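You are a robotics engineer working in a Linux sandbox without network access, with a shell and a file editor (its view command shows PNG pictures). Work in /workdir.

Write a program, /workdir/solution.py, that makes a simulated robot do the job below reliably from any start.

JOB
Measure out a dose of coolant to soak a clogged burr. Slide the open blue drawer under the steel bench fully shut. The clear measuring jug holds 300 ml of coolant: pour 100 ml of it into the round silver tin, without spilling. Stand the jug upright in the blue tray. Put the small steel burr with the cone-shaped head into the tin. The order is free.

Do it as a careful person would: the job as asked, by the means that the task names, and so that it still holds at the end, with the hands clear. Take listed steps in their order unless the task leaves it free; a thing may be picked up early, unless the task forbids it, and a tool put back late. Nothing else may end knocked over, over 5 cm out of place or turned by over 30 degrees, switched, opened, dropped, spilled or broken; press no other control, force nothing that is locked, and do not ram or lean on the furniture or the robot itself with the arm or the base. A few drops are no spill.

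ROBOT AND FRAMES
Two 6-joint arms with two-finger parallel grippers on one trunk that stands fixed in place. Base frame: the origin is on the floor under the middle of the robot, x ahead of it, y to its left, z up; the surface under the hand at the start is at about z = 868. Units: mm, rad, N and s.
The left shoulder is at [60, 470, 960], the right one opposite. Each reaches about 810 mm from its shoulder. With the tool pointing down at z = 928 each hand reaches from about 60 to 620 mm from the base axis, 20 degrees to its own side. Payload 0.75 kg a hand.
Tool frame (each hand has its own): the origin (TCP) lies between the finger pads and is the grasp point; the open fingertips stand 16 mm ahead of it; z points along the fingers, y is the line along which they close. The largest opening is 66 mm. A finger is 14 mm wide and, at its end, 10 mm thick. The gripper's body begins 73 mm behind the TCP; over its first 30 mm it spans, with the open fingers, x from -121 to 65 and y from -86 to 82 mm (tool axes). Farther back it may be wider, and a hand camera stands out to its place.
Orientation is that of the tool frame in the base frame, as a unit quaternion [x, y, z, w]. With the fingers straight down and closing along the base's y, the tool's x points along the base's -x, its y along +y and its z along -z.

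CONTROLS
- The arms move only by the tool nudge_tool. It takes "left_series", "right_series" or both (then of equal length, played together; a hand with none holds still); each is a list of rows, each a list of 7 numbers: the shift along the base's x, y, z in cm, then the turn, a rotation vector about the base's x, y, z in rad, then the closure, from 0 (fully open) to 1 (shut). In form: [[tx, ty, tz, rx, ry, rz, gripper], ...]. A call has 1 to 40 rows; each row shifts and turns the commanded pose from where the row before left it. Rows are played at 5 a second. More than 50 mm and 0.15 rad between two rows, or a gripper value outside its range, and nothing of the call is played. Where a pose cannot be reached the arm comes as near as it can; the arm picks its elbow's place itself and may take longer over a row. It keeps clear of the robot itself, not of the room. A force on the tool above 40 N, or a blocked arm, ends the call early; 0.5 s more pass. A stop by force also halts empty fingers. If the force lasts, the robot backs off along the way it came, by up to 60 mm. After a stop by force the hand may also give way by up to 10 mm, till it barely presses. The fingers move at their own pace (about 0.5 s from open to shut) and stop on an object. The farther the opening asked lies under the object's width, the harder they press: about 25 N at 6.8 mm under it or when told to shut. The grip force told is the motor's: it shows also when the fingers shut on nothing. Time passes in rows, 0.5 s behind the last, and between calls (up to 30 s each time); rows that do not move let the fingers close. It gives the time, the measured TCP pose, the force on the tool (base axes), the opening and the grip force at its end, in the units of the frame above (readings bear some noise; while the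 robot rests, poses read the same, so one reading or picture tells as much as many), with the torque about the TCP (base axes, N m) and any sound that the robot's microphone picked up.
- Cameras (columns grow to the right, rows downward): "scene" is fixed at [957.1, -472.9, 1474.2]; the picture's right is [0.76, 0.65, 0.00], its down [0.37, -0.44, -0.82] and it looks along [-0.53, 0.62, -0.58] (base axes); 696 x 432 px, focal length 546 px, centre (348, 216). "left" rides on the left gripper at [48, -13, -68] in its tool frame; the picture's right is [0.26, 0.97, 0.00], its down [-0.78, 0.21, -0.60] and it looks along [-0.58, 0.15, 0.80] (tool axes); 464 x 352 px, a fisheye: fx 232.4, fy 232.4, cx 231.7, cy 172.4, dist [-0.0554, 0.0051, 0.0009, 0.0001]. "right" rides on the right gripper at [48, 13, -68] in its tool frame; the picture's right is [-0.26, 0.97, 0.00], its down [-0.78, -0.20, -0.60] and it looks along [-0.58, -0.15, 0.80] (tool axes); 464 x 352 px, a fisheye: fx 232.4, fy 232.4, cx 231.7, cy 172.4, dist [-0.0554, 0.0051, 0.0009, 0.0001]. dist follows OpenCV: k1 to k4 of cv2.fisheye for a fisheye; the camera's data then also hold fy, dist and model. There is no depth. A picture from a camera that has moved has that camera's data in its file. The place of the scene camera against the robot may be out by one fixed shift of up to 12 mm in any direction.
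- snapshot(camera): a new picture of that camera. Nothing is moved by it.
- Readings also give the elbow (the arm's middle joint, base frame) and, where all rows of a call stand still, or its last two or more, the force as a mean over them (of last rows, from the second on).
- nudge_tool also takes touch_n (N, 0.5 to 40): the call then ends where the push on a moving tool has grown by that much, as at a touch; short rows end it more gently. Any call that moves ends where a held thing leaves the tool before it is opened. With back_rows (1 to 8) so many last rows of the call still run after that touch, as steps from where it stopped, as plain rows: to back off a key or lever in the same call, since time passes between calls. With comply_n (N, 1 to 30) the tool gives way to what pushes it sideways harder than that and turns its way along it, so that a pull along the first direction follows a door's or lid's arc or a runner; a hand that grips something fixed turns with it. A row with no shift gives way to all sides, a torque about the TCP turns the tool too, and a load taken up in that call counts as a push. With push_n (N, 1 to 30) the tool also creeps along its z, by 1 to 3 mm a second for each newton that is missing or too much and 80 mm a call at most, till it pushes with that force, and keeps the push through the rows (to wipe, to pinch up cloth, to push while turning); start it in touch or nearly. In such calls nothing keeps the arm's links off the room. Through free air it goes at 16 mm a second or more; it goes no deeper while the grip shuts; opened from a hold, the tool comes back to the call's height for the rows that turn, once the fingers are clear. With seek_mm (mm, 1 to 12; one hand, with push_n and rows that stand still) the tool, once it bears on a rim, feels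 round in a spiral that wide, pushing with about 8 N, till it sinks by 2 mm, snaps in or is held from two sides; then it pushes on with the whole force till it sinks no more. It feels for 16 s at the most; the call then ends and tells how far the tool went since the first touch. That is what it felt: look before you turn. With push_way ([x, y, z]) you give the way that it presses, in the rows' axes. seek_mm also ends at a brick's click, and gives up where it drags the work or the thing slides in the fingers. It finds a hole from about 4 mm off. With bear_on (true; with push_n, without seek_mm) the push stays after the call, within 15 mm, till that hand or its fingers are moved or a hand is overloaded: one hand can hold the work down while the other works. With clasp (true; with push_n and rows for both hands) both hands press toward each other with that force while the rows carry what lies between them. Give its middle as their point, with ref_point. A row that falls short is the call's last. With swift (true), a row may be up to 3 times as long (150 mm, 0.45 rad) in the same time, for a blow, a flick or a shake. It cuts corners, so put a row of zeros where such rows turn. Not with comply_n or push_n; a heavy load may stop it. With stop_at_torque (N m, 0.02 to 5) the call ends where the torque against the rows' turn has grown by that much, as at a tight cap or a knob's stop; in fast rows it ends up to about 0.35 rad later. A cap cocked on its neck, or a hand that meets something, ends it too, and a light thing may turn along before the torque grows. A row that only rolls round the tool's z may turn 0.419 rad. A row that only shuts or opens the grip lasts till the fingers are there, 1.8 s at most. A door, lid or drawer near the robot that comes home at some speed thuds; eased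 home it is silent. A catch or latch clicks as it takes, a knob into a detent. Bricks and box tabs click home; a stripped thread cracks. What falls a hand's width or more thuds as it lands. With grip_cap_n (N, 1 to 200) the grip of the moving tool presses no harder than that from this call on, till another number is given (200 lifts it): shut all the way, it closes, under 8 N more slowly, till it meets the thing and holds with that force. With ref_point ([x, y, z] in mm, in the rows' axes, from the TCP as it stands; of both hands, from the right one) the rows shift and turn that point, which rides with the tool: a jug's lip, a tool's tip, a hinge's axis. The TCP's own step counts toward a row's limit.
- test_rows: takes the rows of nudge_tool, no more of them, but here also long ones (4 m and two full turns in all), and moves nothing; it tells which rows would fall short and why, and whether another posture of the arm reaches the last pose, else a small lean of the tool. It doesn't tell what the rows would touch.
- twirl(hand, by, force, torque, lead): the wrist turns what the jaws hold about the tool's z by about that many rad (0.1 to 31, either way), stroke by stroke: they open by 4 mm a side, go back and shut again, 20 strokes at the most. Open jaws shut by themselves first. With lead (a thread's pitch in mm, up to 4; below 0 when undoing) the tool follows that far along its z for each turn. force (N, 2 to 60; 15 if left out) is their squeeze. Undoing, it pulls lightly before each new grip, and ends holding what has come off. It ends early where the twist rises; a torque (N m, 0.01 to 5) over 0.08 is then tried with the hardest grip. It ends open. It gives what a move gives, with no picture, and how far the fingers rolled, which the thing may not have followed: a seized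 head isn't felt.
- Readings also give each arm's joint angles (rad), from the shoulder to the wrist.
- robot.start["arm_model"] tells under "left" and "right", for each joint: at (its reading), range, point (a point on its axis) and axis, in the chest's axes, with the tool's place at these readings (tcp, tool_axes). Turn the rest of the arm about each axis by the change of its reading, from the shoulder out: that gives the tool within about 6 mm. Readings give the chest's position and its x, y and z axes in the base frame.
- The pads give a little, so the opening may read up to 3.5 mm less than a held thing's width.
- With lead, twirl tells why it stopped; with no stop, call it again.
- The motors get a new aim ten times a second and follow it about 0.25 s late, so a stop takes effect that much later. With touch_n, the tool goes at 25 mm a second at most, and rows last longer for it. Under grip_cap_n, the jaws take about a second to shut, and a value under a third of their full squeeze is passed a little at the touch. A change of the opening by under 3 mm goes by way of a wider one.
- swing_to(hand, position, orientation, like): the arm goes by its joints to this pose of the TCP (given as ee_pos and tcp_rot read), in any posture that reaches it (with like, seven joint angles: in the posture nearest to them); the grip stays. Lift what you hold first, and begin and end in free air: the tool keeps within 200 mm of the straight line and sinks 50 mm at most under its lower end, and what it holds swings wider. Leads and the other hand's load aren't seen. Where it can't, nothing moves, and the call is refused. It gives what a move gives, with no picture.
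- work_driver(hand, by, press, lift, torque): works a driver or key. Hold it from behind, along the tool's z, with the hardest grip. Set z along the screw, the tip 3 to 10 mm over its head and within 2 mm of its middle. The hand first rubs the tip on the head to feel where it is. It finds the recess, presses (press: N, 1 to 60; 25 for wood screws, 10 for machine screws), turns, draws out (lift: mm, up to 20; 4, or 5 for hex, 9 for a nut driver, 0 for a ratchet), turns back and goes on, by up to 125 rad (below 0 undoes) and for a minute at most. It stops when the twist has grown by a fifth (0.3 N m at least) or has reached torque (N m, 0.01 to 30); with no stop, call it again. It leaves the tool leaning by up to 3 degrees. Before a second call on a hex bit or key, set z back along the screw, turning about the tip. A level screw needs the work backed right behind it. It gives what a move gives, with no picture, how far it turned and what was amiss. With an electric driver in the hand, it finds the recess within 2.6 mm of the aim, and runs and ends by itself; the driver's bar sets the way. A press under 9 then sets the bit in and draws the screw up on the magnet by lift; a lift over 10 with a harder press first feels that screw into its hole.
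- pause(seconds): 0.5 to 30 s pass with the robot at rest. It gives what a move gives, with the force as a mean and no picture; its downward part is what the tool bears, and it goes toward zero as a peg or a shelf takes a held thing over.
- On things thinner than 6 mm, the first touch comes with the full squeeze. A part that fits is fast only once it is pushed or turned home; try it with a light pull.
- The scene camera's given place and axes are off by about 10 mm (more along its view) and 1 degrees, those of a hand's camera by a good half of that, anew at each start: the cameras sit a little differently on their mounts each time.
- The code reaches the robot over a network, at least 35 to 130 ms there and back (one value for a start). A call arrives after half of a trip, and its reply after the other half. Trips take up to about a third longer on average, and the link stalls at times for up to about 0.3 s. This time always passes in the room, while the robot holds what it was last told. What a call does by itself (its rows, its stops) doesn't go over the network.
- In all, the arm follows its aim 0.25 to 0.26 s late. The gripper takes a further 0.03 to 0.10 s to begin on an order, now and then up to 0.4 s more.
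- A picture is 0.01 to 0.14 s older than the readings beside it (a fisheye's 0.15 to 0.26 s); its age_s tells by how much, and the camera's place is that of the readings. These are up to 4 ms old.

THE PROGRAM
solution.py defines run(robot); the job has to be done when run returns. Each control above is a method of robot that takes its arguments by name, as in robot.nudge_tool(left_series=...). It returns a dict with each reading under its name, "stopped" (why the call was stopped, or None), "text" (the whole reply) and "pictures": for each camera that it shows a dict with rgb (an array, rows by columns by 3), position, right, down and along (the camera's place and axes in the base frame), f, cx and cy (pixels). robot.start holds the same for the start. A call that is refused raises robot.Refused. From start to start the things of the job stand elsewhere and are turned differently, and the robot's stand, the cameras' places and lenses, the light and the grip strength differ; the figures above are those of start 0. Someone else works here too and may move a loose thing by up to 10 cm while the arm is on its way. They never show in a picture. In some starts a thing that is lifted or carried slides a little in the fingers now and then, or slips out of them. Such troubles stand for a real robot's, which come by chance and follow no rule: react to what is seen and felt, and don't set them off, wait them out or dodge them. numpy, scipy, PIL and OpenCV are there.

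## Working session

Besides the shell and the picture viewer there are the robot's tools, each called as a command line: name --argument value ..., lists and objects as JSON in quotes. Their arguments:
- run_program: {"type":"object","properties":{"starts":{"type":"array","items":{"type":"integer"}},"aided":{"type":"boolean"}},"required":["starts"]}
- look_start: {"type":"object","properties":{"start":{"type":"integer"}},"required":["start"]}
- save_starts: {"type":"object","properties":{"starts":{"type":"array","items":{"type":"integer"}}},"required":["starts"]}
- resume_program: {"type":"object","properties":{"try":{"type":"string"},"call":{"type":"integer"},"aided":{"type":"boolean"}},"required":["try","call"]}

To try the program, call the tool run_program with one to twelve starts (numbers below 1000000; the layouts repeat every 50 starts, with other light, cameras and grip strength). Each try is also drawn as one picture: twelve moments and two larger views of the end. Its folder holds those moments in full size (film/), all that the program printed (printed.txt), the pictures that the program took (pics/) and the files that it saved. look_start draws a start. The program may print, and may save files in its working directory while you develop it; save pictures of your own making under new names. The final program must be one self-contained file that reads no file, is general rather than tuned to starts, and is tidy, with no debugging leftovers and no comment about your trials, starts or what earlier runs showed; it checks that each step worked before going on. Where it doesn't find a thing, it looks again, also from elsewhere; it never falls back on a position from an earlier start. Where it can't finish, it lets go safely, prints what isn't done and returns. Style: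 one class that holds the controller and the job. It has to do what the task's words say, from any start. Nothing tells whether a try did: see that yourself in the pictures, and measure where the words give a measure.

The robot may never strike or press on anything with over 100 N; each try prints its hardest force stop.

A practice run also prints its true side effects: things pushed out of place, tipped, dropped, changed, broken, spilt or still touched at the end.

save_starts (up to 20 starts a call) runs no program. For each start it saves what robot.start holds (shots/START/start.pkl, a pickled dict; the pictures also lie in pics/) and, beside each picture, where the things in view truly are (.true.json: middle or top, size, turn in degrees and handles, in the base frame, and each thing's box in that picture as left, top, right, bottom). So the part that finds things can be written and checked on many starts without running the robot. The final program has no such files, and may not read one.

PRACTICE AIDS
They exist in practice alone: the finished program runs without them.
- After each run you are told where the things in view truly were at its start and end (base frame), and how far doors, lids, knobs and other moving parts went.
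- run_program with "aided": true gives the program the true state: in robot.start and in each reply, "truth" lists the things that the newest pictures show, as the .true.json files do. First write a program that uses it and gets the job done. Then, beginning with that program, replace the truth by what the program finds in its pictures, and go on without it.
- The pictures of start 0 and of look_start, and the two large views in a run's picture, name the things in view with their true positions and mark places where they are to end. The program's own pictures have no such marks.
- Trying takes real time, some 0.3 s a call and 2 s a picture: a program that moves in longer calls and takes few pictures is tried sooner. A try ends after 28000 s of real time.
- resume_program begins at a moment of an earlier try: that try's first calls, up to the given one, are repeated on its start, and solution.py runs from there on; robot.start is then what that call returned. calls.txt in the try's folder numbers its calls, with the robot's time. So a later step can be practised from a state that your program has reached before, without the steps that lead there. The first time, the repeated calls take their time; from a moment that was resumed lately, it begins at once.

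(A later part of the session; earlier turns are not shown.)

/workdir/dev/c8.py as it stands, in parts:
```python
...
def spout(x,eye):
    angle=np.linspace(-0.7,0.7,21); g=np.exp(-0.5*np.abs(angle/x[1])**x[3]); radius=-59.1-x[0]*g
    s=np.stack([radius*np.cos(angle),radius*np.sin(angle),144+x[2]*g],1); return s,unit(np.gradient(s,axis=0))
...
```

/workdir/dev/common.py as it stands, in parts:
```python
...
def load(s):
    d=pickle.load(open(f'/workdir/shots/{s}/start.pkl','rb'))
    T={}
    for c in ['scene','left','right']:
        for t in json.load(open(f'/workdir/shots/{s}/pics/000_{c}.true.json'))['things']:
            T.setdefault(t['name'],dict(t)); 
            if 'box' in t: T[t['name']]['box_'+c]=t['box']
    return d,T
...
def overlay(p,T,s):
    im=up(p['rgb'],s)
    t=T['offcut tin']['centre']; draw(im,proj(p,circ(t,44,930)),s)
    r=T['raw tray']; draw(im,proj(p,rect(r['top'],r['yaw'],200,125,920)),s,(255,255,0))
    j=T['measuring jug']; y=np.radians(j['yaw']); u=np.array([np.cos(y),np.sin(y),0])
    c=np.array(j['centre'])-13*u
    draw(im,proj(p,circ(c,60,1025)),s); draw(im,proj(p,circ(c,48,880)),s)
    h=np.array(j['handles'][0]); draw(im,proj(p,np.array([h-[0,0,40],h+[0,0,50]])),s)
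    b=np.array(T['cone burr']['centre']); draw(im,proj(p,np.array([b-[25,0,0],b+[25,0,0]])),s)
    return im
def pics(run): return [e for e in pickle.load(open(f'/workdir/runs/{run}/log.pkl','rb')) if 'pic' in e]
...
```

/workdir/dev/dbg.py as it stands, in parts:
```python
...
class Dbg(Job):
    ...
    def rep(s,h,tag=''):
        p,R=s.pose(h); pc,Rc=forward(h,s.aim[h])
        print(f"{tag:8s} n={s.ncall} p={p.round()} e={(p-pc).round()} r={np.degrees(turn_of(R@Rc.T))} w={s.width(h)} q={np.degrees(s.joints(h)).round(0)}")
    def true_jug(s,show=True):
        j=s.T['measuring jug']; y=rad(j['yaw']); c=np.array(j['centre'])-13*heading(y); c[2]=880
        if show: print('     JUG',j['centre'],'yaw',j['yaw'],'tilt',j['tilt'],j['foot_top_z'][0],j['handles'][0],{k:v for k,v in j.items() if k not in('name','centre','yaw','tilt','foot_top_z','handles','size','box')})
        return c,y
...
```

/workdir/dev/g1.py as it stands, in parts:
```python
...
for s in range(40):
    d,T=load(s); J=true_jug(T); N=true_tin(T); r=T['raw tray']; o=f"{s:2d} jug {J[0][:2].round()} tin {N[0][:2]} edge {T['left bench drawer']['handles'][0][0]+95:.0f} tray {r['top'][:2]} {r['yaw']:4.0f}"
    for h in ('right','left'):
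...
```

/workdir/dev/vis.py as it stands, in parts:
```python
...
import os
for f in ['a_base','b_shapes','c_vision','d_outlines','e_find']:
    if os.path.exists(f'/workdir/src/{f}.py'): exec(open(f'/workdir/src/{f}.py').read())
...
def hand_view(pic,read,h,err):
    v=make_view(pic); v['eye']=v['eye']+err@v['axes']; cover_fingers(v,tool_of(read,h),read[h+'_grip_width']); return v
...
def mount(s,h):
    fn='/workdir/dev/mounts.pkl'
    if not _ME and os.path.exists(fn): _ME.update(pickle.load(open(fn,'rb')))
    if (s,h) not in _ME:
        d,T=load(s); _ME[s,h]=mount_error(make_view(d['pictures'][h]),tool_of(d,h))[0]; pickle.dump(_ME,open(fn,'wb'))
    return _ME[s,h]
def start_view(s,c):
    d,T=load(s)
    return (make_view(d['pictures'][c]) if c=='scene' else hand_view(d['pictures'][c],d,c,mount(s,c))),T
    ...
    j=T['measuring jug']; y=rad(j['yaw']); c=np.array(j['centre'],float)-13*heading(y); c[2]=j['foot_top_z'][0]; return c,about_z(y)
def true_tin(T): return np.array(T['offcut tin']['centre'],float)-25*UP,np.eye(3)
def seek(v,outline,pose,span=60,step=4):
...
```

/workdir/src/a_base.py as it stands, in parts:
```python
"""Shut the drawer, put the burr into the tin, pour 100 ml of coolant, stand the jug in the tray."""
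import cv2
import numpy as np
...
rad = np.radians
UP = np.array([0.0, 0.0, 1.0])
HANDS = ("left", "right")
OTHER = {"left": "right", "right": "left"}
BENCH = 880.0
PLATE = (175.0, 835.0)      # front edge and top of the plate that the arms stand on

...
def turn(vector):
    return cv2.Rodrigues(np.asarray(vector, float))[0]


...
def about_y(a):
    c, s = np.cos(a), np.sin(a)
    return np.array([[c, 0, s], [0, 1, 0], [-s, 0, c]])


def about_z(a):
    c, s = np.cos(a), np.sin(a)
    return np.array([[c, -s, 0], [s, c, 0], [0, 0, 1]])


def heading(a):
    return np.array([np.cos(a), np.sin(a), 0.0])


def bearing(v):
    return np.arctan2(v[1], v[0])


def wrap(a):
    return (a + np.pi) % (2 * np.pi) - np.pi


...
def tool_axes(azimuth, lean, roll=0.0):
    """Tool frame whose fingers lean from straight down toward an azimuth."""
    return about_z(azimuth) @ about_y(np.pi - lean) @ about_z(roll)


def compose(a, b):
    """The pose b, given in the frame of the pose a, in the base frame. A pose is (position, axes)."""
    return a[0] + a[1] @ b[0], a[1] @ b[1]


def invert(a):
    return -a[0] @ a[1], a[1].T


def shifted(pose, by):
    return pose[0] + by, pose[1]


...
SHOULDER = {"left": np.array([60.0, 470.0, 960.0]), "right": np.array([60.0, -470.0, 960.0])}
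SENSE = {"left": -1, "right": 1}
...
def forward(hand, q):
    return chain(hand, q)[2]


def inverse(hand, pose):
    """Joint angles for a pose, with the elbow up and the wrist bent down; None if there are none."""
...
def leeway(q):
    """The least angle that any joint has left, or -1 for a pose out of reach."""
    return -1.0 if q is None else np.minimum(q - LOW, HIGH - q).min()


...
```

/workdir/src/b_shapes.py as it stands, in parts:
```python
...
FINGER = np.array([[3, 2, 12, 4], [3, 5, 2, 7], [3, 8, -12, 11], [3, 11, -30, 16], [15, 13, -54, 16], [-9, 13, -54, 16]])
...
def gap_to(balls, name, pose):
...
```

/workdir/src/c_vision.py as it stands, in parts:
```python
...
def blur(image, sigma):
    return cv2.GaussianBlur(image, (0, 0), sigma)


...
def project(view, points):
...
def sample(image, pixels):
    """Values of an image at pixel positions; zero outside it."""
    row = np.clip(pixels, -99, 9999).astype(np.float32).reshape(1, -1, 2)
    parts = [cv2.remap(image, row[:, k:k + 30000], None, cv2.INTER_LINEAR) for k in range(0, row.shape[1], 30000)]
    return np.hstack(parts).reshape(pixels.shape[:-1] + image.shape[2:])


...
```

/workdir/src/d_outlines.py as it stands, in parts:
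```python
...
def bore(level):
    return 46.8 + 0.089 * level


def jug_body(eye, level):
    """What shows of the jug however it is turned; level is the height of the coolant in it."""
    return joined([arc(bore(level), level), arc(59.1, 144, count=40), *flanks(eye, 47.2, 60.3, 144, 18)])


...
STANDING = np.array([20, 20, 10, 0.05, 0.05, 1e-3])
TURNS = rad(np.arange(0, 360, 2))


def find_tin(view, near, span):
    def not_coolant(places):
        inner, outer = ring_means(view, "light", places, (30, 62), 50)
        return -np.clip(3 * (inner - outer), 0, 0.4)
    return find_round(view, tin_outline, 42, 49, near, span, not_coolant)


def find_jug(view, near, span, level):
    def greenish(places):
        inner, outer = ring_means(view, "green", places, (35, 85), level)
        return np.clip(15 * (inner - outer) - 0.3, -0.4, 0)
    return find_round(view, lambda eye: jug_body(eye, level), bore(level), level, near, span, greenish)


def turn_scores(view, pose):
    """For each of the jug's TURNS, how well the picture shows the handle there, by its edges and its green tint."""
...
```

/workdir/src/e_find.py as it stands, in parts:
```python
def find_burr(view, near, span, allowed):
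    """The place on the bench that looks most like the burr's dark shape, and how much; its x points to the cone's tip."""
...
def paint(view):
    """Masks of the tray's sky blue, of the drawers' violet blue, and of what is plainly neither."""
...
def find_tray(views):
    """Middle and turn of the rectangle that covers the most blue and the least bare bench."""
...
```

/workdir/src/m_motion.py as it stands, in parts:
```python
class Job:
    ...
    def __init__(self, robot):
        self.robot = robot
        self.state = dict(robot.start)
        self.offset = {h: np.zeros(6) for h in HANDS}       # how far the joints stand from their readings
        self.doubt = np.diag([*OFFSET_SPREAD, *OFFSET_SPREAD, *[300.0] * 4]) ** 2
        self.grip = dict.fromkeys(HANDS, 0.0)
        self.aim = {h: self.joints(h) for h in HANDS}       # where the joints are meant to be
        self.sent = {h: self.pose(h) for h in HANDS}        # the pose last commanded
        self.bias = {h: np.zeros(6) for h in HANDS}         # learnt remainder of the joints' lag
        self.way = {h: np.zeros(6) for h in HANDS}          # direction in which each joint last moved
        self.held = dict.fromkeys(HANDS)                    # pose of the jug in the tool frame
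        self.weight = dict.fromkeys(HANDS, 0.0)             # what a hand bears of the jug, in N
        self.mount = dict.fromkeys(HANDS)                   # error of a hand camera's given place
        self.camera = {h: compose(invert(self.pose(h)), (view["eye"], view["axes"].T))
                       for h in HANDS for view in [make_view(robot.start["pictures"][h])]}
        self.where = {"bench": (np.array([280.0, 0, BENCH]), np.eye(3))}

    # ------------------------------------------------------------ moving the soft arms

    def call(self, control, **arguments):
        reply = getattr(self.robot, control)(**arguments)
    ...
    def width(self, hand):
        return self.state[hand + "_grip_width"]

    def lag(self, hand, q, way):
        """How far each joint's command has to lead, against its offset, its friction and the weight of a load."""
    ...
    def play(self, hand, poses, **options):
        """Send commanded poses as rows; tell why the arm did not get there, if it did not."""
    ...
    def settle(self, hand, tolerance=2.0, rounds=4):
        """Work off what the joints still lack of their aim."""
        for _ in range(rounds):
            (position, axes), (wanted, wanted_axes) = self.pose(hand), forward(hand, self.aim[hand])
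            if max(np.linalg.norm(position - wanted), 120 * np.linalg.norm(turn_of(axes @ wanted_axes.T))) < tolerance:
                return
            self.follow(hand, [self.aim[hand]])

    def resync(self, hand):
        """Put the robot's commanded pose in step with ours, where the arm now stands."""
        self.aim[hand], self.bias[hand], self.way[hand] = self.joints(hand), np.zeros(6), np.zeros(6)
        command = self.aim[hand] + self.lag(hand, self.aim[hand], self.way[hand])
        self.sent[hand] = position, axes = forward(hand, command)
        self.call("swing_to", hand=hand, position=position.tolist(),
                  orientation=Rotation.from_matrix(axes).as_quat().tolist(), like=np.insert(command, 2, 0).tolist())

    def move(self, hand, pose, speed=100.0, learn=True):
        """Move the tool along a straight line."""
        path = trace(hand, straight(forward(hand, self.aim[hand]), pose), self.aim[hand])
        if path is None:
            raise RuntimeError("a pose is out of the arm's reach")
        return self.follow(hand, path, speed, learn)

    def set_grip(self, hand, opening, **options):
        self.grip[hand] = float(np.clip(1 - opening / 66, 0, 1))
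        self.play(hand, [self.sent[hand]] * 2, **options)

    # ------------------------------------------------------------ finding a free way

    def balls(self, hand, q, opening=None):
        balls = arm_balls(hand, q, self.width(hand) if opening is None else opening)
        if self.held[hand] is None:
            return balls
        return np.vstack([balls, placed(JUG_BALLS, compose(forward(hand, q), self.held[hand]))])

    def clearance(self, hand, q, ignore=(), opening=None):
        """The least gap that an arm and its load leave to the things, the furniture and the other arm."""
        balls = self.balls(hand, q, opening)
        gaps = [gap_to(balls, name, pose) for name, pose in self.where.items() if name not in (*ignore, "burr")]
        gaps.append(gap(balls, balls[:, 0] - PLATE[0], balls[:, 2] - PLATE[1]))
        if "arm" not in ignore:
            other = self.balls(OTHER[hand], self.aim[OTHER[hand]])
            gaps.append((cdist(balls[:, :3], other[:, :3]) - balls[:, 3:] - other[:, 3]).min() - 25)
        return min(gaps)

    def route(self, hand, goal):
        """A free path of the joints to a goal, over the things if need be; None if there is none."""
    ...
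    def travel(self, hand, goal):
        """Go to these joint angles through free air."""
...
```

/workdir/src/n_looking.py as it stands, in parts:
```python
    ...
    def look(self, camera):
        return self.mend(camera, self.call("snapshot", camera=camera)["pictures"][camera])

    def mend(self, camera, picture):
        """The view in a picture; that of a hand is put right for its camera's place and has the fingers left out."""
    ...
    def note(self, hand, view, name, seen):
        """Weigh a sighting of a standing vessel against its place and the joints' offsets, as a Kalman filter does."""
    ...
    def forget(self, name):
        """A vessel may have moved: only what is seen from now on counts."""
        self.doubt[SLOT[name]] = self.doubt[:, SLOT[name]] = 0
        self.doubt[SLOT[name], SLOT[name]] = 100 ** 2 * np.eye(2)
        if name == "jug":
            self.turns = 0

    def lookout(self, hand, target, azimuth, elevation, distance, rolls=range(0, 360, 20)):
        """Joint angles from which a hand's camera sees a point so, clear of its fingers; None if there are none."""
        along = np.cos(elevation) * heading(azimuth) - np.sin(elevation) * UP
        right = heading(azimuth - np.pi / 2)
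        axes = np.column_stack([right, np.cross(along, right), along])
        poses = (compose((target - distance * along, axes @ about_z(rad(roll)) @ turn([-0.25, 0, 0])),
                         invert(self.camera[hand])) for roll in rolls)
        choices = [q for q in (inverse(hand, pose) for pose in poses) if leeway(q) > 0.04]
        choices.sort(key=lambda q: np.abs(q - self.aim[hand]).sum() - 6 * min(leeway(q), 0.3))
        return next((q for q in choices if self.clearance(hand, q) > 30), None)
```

```bash
cd /workdir; cat >> src/e_find.py <<'EOF'


def find_edge(view, y):
    """The x at which the bright bench top begins, near this y, and how plain the step is."""
    xs = np.arange(200.0, 620.0)
    pixels = project(view, np.stack(np.broadcast_arrays(xs[:, None], y + np.arange(-250, 251, 10), BENCH), -1))
    light, free = sample(view["light"], pixels), sample(view["free"], pixels) > 0.9
    step = np.clip(light[6:] - light[:-6], -0.5, 0.5) * free[6:] * free[:-6]
    grey = (np.abs(sample(view["green"] - np.median(view["green"]), pixels)) < 0.04) * free
    bright = cv2.blur(((light > np.percentile(light[free], 70) - 0.25) * grey).astype(np.float32), (1, 41))
    score = (step[:-20] * bright[26:]).mean(axis=1)
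    return xs[3 + score.argmax()], score.max()


def find_drawer(view):
    """The middle of the upper front edge of a drawer that stands open, and the share of its top that shows blue."""
    places = np.mgrid[100:601:2, -900:701:10, DRAWER_TOP:DRAWER_TOP + 1].reshape(3, 251, 161).transpose(1, 2, 0)
    _, violet, _ = paint(view)
    top = cv2.blur(sample(violet, project(view, places)), (43, 7), borderType=cv2.BORDER_CONSTANT)
    score = top - np.roll(top, -9, axis=0)
    return places.reshape(-1, 3)[score.argmax()] - [10, 0, 0], score.max()


def dose_in(view, tin):
    """The coolant in the tin in ml, from how far below the rim it meets the far wall."""
    z, angles = np.arange(-4, 58, 0.25), bearing(tin[0] - view["eye"]) + rad(np.arange(-40, 41, 2))
    wall = np.stack(np.broadcast_arrays(TIN_BORE * np.cos(angles), TIN_BORE * np.sin(angles), z[:, None]), -1)
    grey = sample(view["rgb"].astype(np.float32).mean(axis=2), project(view, tin[0] + wall @ tin[1].T))
    rise = np.gradient(blur(np.median(grey, axis=1)[:, None], 3)[:, 0], z) / np.median(grey[(z > 35) & (z < 45)])

    def middle(weight):
        weight = np.maximum(weight - weight.max() / 2, 0) * (np.abs(z - z[weight.argmax()]) < 4)
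        return z @ weight / weight.sum()

    fall = -rise * (z > 1) * (z < 45)
    if fall.max() < 0.035:
        return 0.0
    return max(0.0, TIN_DEPTH - middle(rise * (z > 45)) + middle(fall)) * np.pi * TIN_BORE ** 2 / 1000
EOF
python - <<'EOF'
s=open('/workdir/src/a_base.py').read()
s=s.replace('''PLATE = (175''','''DRAWER_TOP = 835
TIN_BORE, TIN_DEPTH = 41.5, 47.7
TRAY_FLOOR = 4.0
FULL, DOSE = 300.0, 100.0
PLATE = (175''')
open('/workdir/src/a_base.py','w').write(s)
s=open('/workdir/src/d_outlines.py').read()
s=s.replace('''def jug_body(''','''def level_of(volume):
    """How high so many ml stand in the upright jug."""
    return (np.cbrt(bore(2.3) ** 3 + 3000 * 0.089 * volume / np.pi) - bore(0)) / 0.089


def jug_body(''')
open('/workdir/src/d_outlines.py','w').write(s)
s=open('/workdir/src/m_motion.py').read()
s=s.replace('''        self.where = {"bench": (np.array([280.0, 0, BENCH]), np.eye(3))}
''','''        self.where = {"bench": (np.array([280.0, 0, BENCH]), np.eye(3))}
        self.turns = 0                                      # evidence for each turn of the jug
        self.scene_shift = np.zeros(3)                      # how far off the fixed camera sees the tray
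        self.poured = 0.0
''')
s=s.replace('''    # ------------------------------------------------------------ finding a free way
''','''    def bear(self, hand, weight):
        """Take up a load or give it off, little by little, where the hand stands."""
        q, commands = self.aim[hand], []
        for share in np.linspace(self.weight[hand], weight, 6)[1:]:
            self.weight[hand] = share
            commands.append(forward(hand, q + self.bias[hand] + self.lag(hand, q, self.way[hand])))
        if self.play(hand, commands):
            self.resync(hand)

    # ------------------------------------------------------------ finding a free way
''')
s=s.replace('''    def clearance(self, hand, q, ignore=(), opening=None):''','''    def clearance(self, hand, q, ignore=(), opening=None, other=None):''')
s=s.replace('''            other = self.balls(OTHER[hand], self.aim[OTHER[hand]])
''','''            other = self.balls(OTHER[hand], self.aim[OTHER[hand]] if other is None else other)
''').replace('''if name not in (*ignore, "burr")]''','''if name not in ignore]''')
s=s.replace('''        gaps = [gap_to(''','''        if self.held[hand] is not None or self.held[OTHER[hand]] is not None:
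            ignore = (*ignore, "jug")
        gaps = [gap_to(''')
s+='''
    def park(self, hand):
        self.travel(hand, inverse(hand, (SHOULDER[hand] + [250, SENSE[hand] * 20, 170], tool_axes(0, rad(20)))))
'''
open('/workdir/src/m_motion.py','w').write(s)
s=open('/workdir/src/n_looking.py').read()
s=s[:s.index('    def lookout')]+'''    def lookout(self, hand, target, azimuth, elevation, distance, other=None):
        """Joint angles from which a hand's camera sees a point so, clear of its fingers; None if there are none."""
        along = np.cos(elevation) * heading(azimuth) - np.sin(elevation) * UP
        right = heading(azimuth - np.pi / 2)
        axes = np.column_stack([right, np.cross(along, right), along])
        poses = (compose((target - distance * along, axes @ about_z(rad(roll)) @ turn([-0.25, 0, 0])),
                         invert(self.camera[hand])) for roll in range(0, 360, 20))
        choices = [q for q in (inverse(hand, pose) for pose in poses) if leeway(q) > 0.04]
        choices.sort(key=lambda q: np.abs(q - self.aim[hand]).sum() - 6 * min(leeway(q), 0.3))
        return next((q for q in choices if self.clearance(hand, q, other=other) > 30), None)

    def view_of(self, hand, target, aside, elevation, distance, other=None):
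        """Bring a hand's camera to look at a point about so, and look; aside counts from the arm's own direction."""
        for farther in range(0, 400, 40):
            for share, lower in ((1, 0), (0.6, 0), (1, 0.15), (0.3, 0.15), (0, 0.3)):
                q = self.lookout(hand, target, bearing(target - SHOULDER[hand]) + share * rad(aside),
                                 max(rad(elevation) - lower, rad(34)), distance + farther, other)
                if q is not None and self.route(hand, q) is not None:
                    self.travel(hand, q)
                    return self.look(hand)
        raise RuntimeError(f"the {hand} hand found no place to look from")

    def search(self, view, name, span):
        """A vessel's pose in a view, looked for around its known place or else all over the bench; None if it isn't there."""
        near, span = (self.where[name][0], span) if name in self.where else (np.array([560, -120, BENCH]), 330)
        seen, score = find_tin(view, near, span) if name == "tin" else find_jug(view, near, span, level_of(FULL - self.poured))
        return seen if score > GOOD_FIT[name] else None

    def spot(self, hand, view, name):
        """Learn what a hand's view tells of a vessel; tell whether it shows the vessel."""
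        seen = self.search(view, name, 30) or self.search(view, name, 130)
        if seen is None:
            return False
        if name not in self.where:
            self.where[name] = np.array([*seen[0][:2], BENCH]), np.eye(3)
            self.forget(name)
        scores = turn_scores(view, seen) if name == "jug" else None
        if not self.note(hand, view, name, seen):
            return False
        if name == "jug":
            self.turns = self.turns + scores
            self.where[name] = self.where[name][0], about_z(TURNS[self.turns.argmax()])
        return True

    def sure_of_turn(self):
        """Whether the evidence for the jug's best turn stands well above that for any other."""
        turns = self.turns + 0 * TURNS
        return turns.max() - turns[np.abs(wrap(TURNS - TURNS[turns.argmax()])) > 0.25].max() > 0.3

    def locate(self, hand, names, times=1):
        """Look from one side after the other until each of these vessels has been seen so often."""
        seen = dict.fromkeys(names, 0)
        for count, (aside, elevation) in enumerate(SIDES * 2):
            known = [self.where[name][0] for name in names if name in self.where]
            target = np.mean(known, axis=0) if len(known) == len(names) else np.array([520, 200 * np.sin(2 * count) - 120, BENCH])
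            view = self.view_of(hand, target + 50 * UP, aside, elevation, 290 + 20 * count)
            for name in names:
                seen[name] += self.spot(hand, view, name)
                if count == len(SIDES) - 1 and not seen[name]:
                    self.where.pop(name, None)
            if min(seen.values()) >= times and ("jug" not in names or self.sure_of_turn()):
                return
        raise RuntimeError("could not make out the " + " and the ".join(names))

    def tray_from_scene(self):
        """Where the fixed camera sees the tray, put right by what the hand's camera saw; None if it doesn't see it."""
        pose, score = find_tray([self.look("scene")])
        return shifted(pose, self.scene_shift) if score > 0.5 else None

    def locate_tray(self):
        views = []
        for aside, elevation in SIDES:
            target = self.where["tray"][0] if "tray" in self.where else np.array([560, 280, BENCH])
            views.append(self.view_of("left", target, aside / 2, elevation + 10, 420))
            pose, score = find_tray(views)
            if score > 0.5:
                self.where["tray"] = pose
            if score > 0.85 and len(views) > 1:
                afar = self.tray_from_scene()
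                if afar is not None:
                    self.scene_shift = self.scene_shift + pose[0] - afar[0]
                return
        raise RuntimeError("could not make out the tray")

    def survey(self):
        """Find the vessels and the tray, and learn from them how each arm truly stands."""
        views = {camera: self.mend(camera, picture) for camera, picture in self.robot.start["pictures"].items()}
        for name in ("jug", "tin"):
            seen = next(filter(None, (self.search(views[camera], name, 0) for camera in ("right", "scene", "left"))), None)
            if seen is not None:
                self.where[name] = np.array([*seen[0][:2], BENCH]), np.eye(3)
        tray, score = find_tray([views["scene"]])
        if score > 0.5:
            self.where["tray"] = tray
        for hand in HANDS:
            self.resync(hand)
        for hand in ("right", "left"):
            self.park(OTHER[hand])
            self.locate(hand, ("jug", "tin"), 3)
        self.locate_tray()
'''
open('/workdir/src/n_looking.py','w').write(s)
s=open('/workdir/src/d_outlines.py').read()
s=s.replace("TURNS = rad(np.arange(0, 360, 2))\n",'''TURNS = rad(np.arange(0, 360, 2))
GOOD_FIT = {"tin": 0.62, "jug": 0.5}
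SIDES = [(0, 55), (-60, 48), (60, 48), (-25, 68), (30, 38)]     # sides and heights to look from, in degrees
''')
open('/workdir/src/d_outlines.py','w').write(s)
EOF
cat > src/f_grips.py <<'EOF'


# ---------------------------------------------------------------- ways to hold the jug, whose handle lies along its +x

Grip = namedtuple("Grip", "tool held opening widths")


def handle_grip(lean):
    """The fingers pinch the handle, and in shutting brace their tips against the wall."""
    axes = tool_axes(np.pi, rad(lean))
    tool = np.array([48, 0, 55]) - 16 * axes[:, 2], axes
    return Grip(tool, invert(shifted(tool, [8, 0, 0])), 66, (15, 30))


def rim_grips(lean, depth, ahead):
    """One finger inside the wall and one outside, anywhere but at the handle or the spout."""
    grips = []
    for side in rad([*range(45, 146, 10), *range(-145, -44, 10)]):
        for way, roll in product((side + np.pi / 2, side - np.pi / 2), (0, np.pi)):
            axes = tool_axes(way, rad(lean), roll)
            tips = 55 * heading(side) + ahead * heading(way) + (145 - depth) * UP
            tool = tips - axes @ [3.5, 0, 16], axes
            grips.append(Grip(tool, invert(tool), 36, (0.5, 16)))
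    return grips


HANDLE = handle_grip(50)
GRIPS = [[HANDLE], rim_grips(45, 33, 32), [handle_grip(60), *rim_grips(55, 18, 26)],
         [handle_grip(68), *rim_grips(60, 12, 26)]]        # firmest first; the later ones reach farther


def before(tool):
    """Where the hand waits and looks before it takes the jug."""
    return shifted(tool, -70 * tool[1][:, 2])


def pouring(tin, way, roll, tilt):
    """The jug's pose, tilted by so many degrees toward a way and rolled about its axis, with its lip over the tin."""
    axes = about_z(way + np.pi) @ about_y(-rad(tilt)) @ about_z(-roll)
    early = max(60 - tilt, 0)
    lip = tin - (6 + 0.8 * early) * heading(way) + (88 + 3 * early) * UP
    return lip - axes @ [-68, -20 * roll, 144.5], axes
EOF
sed -i 's/^import cv2/from collections import namedtuple\nfrom itertools import product\n\nimport cv2/' src/a_base.py
sed -i "s/'e_find'\]/'e_find','f_grips']/" dev/vis.py
cat > src/o_drawer_burr.py <<'EOF'

    # ------------------------------------------------------------ the drawer

    def see_drawer(self, hand, near):
        """Look down past the bench's edge, note where that runs, and give the drawer's front and how plainly it is open."""
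        view = self.view_of(hand, near, 0, 80, 330)
        front, share = find_drawer(view)
        edge, step = find_edge(view, near[1])
        if step > 0.05:
            self.where["bench"] = np.array([edge, 0, BENCH]), np.eye(3)
        return front, share

    def push_poses(self, hand, front):
        """The best way to set the shut fingers against the drawer beside its handle, as a function of x."""
        edge, best = self.where["bench"][0][0], (0, None)
        for aside, lean, azimuth, roll in product((-120, 120, -170, 170), (30, 42, 54), (0, -20, 20), (0, 180)):
            axes = tool_axes(rad(azimuth), rad(lean), rad(roll))
            tool = np.array([0, front[1] + aside, DRAWER_TOP - 35]) - 16 * axes[:, 2], axes
            path = [inverse(hand, shifted(tool, [x, 0, 0])) for x in (front[0] - 30, edge, edge + 70)]
            if min(map(leeway, path)) > 0.05:
                room = min(self.clearance(hand, q, ["bench"], 0) for q in path[:2])
                room = min(room, gap_to(self.balls(hand, path[1], 0)[2 * len(FINGER):], "bench", self.where["bench"]))
                merit = min(room, 25) + 20 * min(*map(leeway, path), 0.4) - abs(aside) / 50 - abs(azimuth) / 10
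                best = max(best, (merit, tool), key=lambda choice: choice[0])
        if best[1] is None:
            raise RuntimeError("the hand cannot get at the drawer")
        return lambda x: shifted(best[1], [x, 0, 0])

    def shut_drawer(self):
        hand = "left"
        front, share = self.see_drawer(hand, np.array([330, 180, DRAWER_TOP]))
        front, share = self.see_drawer(hand, front)
        edge, tool_at = self.where["bench"][0][0], self.push_poses(hand, front)
        self.set_grip(hand, 0)
        ready = tool_at(front[0] - 30)
        self.travel(hand, inverse(hand, shifted(ready, 110 * UP)))
        self.move(hand, ready, 80)
        self.settle(hand, 4)
        for beyond in (0, 15, 30, 45, 60):
            self.move(hand, tool_at(edge + beyond), 25, learn=False)
            self.rep(hand, 'push')
        self.move(hand, ready, 60, learn=False)
        self.move(hand, shifted(ready, 110 * UP))
        self.set_grip(hand, 66)
        self.see_drawer(hand, front + [60, 0, 0])
        self.park(hand)

    # ------------------------------------------------------------ the burr

    def burr_in(self, view, near, span):
        """The burr's pose on the bench within the right hand's reach, if this view shows it."""
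        edge, tin = self.where["bench"][0][0], self.where["tin"][0]

        def allowed(places):
            return ((places[..., 0] > edge) & (np.linalg.norm(places - SHOULDER["right"], axis=-1) < 720)
                    & (np.linalg.norm(places - tin, axis=-1) > 45))

        pose, score = find_burr(view, near, span, allowed)
        return pose if score > 0.78 else None

    def locate_burr(self, near):
        """Search the bench from several sides, and make sure of what turns up from close by."""
        for count, (aside, elevation) in enumerate(SIDES * 2):
            target = near + 30 * count * heading(2.4 * count)
            burr = self.burr_in(self.view_of("right", target, aside, elevation + 15, 300), target, 220)
            if burr is not None:
                burr = self.burr_in(self.view_of("right", burr[0], 0, 75, 190), burr[0], 120)
            if burr is not None:
                return burr
        raise RuntimeError("could not find the burr")

    def burr_grip(self, burr):
        """The tool's pose with the fingertips on the bench astride the shank, leaning away from what stands near."""
        best = (-np.inf, None)
        for along, sideways, roll in product((0, -20, 20, -40, 40), (0, -12, 12, -24, 24), (0, np.pi)):
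            axes = burr[1] @ turn([rad(sideways), 0, 0]) @ tool_axes(0, rad(along), roll)
            tool = burr[0] - 4 * burr[1][:, 0] - axes @ [3.5, 0, 16], axes
            path = [inverse("right", shifted(tool, by)) for by in (-10 * UP, 0 * UP, -90 * axes[:, 2])]
            if min(map(leeway, path)) > 0.05:
                room = min(self.clearance("right", q, ["bench"], 24) for q in path[1:])
                merit = min(room, 10) + 10 * min(*map(leeway, path), 0.4) - abs(along) / 15 - abs(sideways) / 4
                best = max(best, (merit, tool), key=lambda choice: choice[0])
        if best[1] is None:
            raise RuntimeError("the burr is out of reach")
        return best[1]

    def holds_burr(self):
        return 1.5 < self.width("right") < 14

    def take_burr(self, burr):
        hand, tool = "right", self.burr_grip(burr)
        self.travel(hand, inverse(hand, shifted(tool, -90 * tool[1][:, 2])))
        self.settle(hand)
        again = self.burr_in(self.look(hand), burr[0], 30)
        if again is None:
            return False
        tool = self.burr_grip(again)
        self.set_grip(hand, 24)
        self.travel(hand, inverse(hand, shifted(tool, -90 * tool[1][:, 2])))
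        self.move(hand, shifted(tool, -20 * tool[1][:, 2]), 60)
        self.settle(hand)
        self.move(hand, shifted(tool, -7 * UP), 25, learn=False)
        self.rep(hand, 'down')
        self.set_grip(hand, 0)
        self.move(hand, shifted(tool, -90 * tool[1][:, 2]), 50)
        self.rep(hand, 'up')
        return self.holds_burr()

    def drop_burr(self):
        """Lower the burr into the tin, where that now stands, and let it go just over the floor."""
        hand = "right"
        self.locate(hand, ("tin",))
        tin = self.where["tin"][0]
        choices = []
        for lean, roll in product((0, 10, 20, 30), range(0, 360, 30)):
            axes = tool_axes(bearing(tin - SHOULDER[hand]), rad(lean), rad(roll))
            tool = tin + (12 + lean / 2) * UP - axes @ [3.5, 0, 16 - lean / 2], axes
            room = min(leeway(inverse(hand, shifted(tool, z * UP))) for z in (0, 65))
            if room > 0.05:
                choices.append((lean + np.abs(inverse(hand, tool) - self.aim[hand]).sum() - 20 * min(room, 0.3), tool))
        if not choices:
            raise RuntimeError("the tin is out of reach")
        tool = min(choices, key=lambda choice: choice[0])[1]
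        self.travel(hand, inverse(hand, shifted(tool, 65 * UP)))
        self.settle(hand)
        if self.holds_burr():
            self.move(hand, tool, 40)
            self.rep(hand, 'in tin')
            self.set_grip(hand, 16)
            self.move(hand, shifted(tool, 65 * UP), 60)

    def burr_lies_in_tin(self):
        for aside in (0, 50, -50):
            view = self.view_of("right", self.where["tin"][0], aside, 85, 200)
            self.spot("right", view, "tin")
            tin = self.where["tin"][0]
            score = find_burr(view, tin, 40, lambda places: np.linalg.norm(places - tin, axis=-1) < 34)[1]
            print('burr in tin', score)
            if score > 0.65:
                return True
        return False

    def put_burr(self):
        near = np.array([self.where["bench"][0][0] + 130, self.where["tin"][0][1] - 80, BENCH])
        for _ in range(5):
            burr = self.locate_burr(near)
            taken, near = self.take_burr(burr), burr[0]
            if taken:
                self.drop_burr()
            self.set_grip("right", 66)
            if taken and self.burr_lies_in_tin():
                return
        raise RuntimeError("the burr could not be got into the tin")
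EOF
cat > dev/p4.py <<'EOF'
def terr(d,tag):
    J,y=d.true_jug(False); N=np.array(d.T['offcut tin']['centre'])-25*UP; r=d.T['raw tray']; w=d.where
    print(tag,'n',d.ncall,'jug',w['jug'][0]-J,'%.0f'%np.degrees(wrap(bearing(w['jug'][1][:,0])-y)),'tin',w['tin'][0]-N,'tray',(w['tray'][0]-r['top'])[:2],'%.0f'%np.degrees(wrap(2*bearing(w['tray'][1][:,0])-2*rad(r['yaw']))/2),'off',np.degrees(d.offset['left']),np.degrees(d.offset['right']))
def experiment(d):
    d.tag='survey'; d.survey(); terr(d,'survey')
    sd=d.see_drawer
    def see(h,n):
        r=sd(h,n); t=d.T['left bench drawer']; print('drawer',r,d.where['bench'][0][0],t['handles'],t['now']); return r
    d.see_drawer=see
    d.tag='drawer'; d.shut_drawer()
    d.tag='burr'; d.put_burr(); terr(d,'burr'); print(d.T['cone burr'],d.T['offcut tin']['centre'])
EOF
dev/build.sh dev/dbg.py dev/p4.py
cd dev; cat > t11.py <<'EOF'
from vis import *
print(level_of(300),level_of(200))
for s in range(0,40,3):
    v,T=start_view(s,'left'); H=np.array(T['left bench drawer']['handles'][0]); f,sc=find_drawer(v); e,st=find_edge(v,H[1]); print(s,f-H,'%.2f'%sc,'%.0f %.2f'%(e-H[0],st),'%.0f'%(e-f[0]))
L=pics('011_start7'); m=mount(7,'left'); N=true_tin(load(7)[1])
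for i in (5,7,8,9,10,11,14,15):
    e=L[i]; v=hand_view(e['pic'],e['read'],'left',m); p,s=find_tin(v,N[0],40); print(e['tag'],'%.1f'%dose_in(v,p),end=' | ')
EOF
python t11.py
```

```text
1137 solution.py
42.398873380883146 29.670633941623908
0 [30. 20. 35.] 0.83 72 0.21 42
3 [ 58. 210.  35.] 0.48 105 0.12 47
6 [62. 10. 35.] 0.71 -94 0.17 -156
9 [ 26. -20.  35.] 0.73 70 0.19 44
12 [18. 20. 35.] 0.54 50 0.11 32
15 [40. 10. 35.] 0.83 79 0.23 39
18 [42. 20. 35.] 0.68 91 0.18 49
21 [ 50. -10.  35.] 0.94 -59 0.21 -109
24 [56. 20. 35.] 0.76 -109 0.18 -165
27 [44. 50. 35.] 0.18 90 0.10 46
30 [ 68. -10.  35.] 1.00 -42 0.36 -110
33 [ 28. -80.  35.] 0.54 74 0.06 46
36 [66. 50. 35.] 0.67 -103 0.20 -169
39 [38. 10. 35.] 0.89 85 0.27 47
 0.0 | 60 0.0 | 64 27.8 | 66 71.1 | 68 113.0 | 70 143.2 | 71 164.3 | 72 178.7 | 
```

```bash
cd /workdir; ls; ls src dev runs; wc -l src/*.py
```

```text
__pycache__
dev
pics
runs
shots
solution.py
src
start0
dev:
a.png
b.png
b1.py
boxfit.py
build.sh
c1.pkl
c1.py
c2.pkl
c2.py
c3.py
c4.pkl
c4.py
c5.py
c6.py
c7.py
c8.pkl
c8.py
c9.py
common.py
dbg.py
e1.py
e2.py
e3.py
e4.py
e5.py
fake.py
g1.py
g2.py
geo.py
jug.png
kin.py
l1.py
l2.py
lib0.py
m0.png
m1.png
m2.png
m3.png
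m4.png
m5.png
m6.png
mounts.pkl
p1.py
p2.py
p3.py
p4.py
plan0.py
r1.py
t1.py
t10.py
t11.py
t2.py
t3.py
t4.py
t5.py
t6.py
t7.py
t8.py
t9.py
tin.png
v1.py
v2.py
v3.py
vis.py

runs:
002_start1
004_start7
005_start7
006_start7
007_start7
008_start7
009_start12
009_start7
010_start7
011_start7
012_start25
012_start26

src:
a_base.py
b_shapes.py
c_vision.py
d_outlines.py
e_find.py
f_grips.py
m_motion.py
n_looking.py
o_drawer_burr.py
  153 src/a_base.py
   38 src/b_shapes.py
  107 src/c_vision.py
  160 src/d_outlines.py
   93 src/e_find.py
   42 src/f_grips.py
  185 src/m_motion.py
  157 src/n_looking.py
  153 src/o_drawer_burr.py
 1088 total
```

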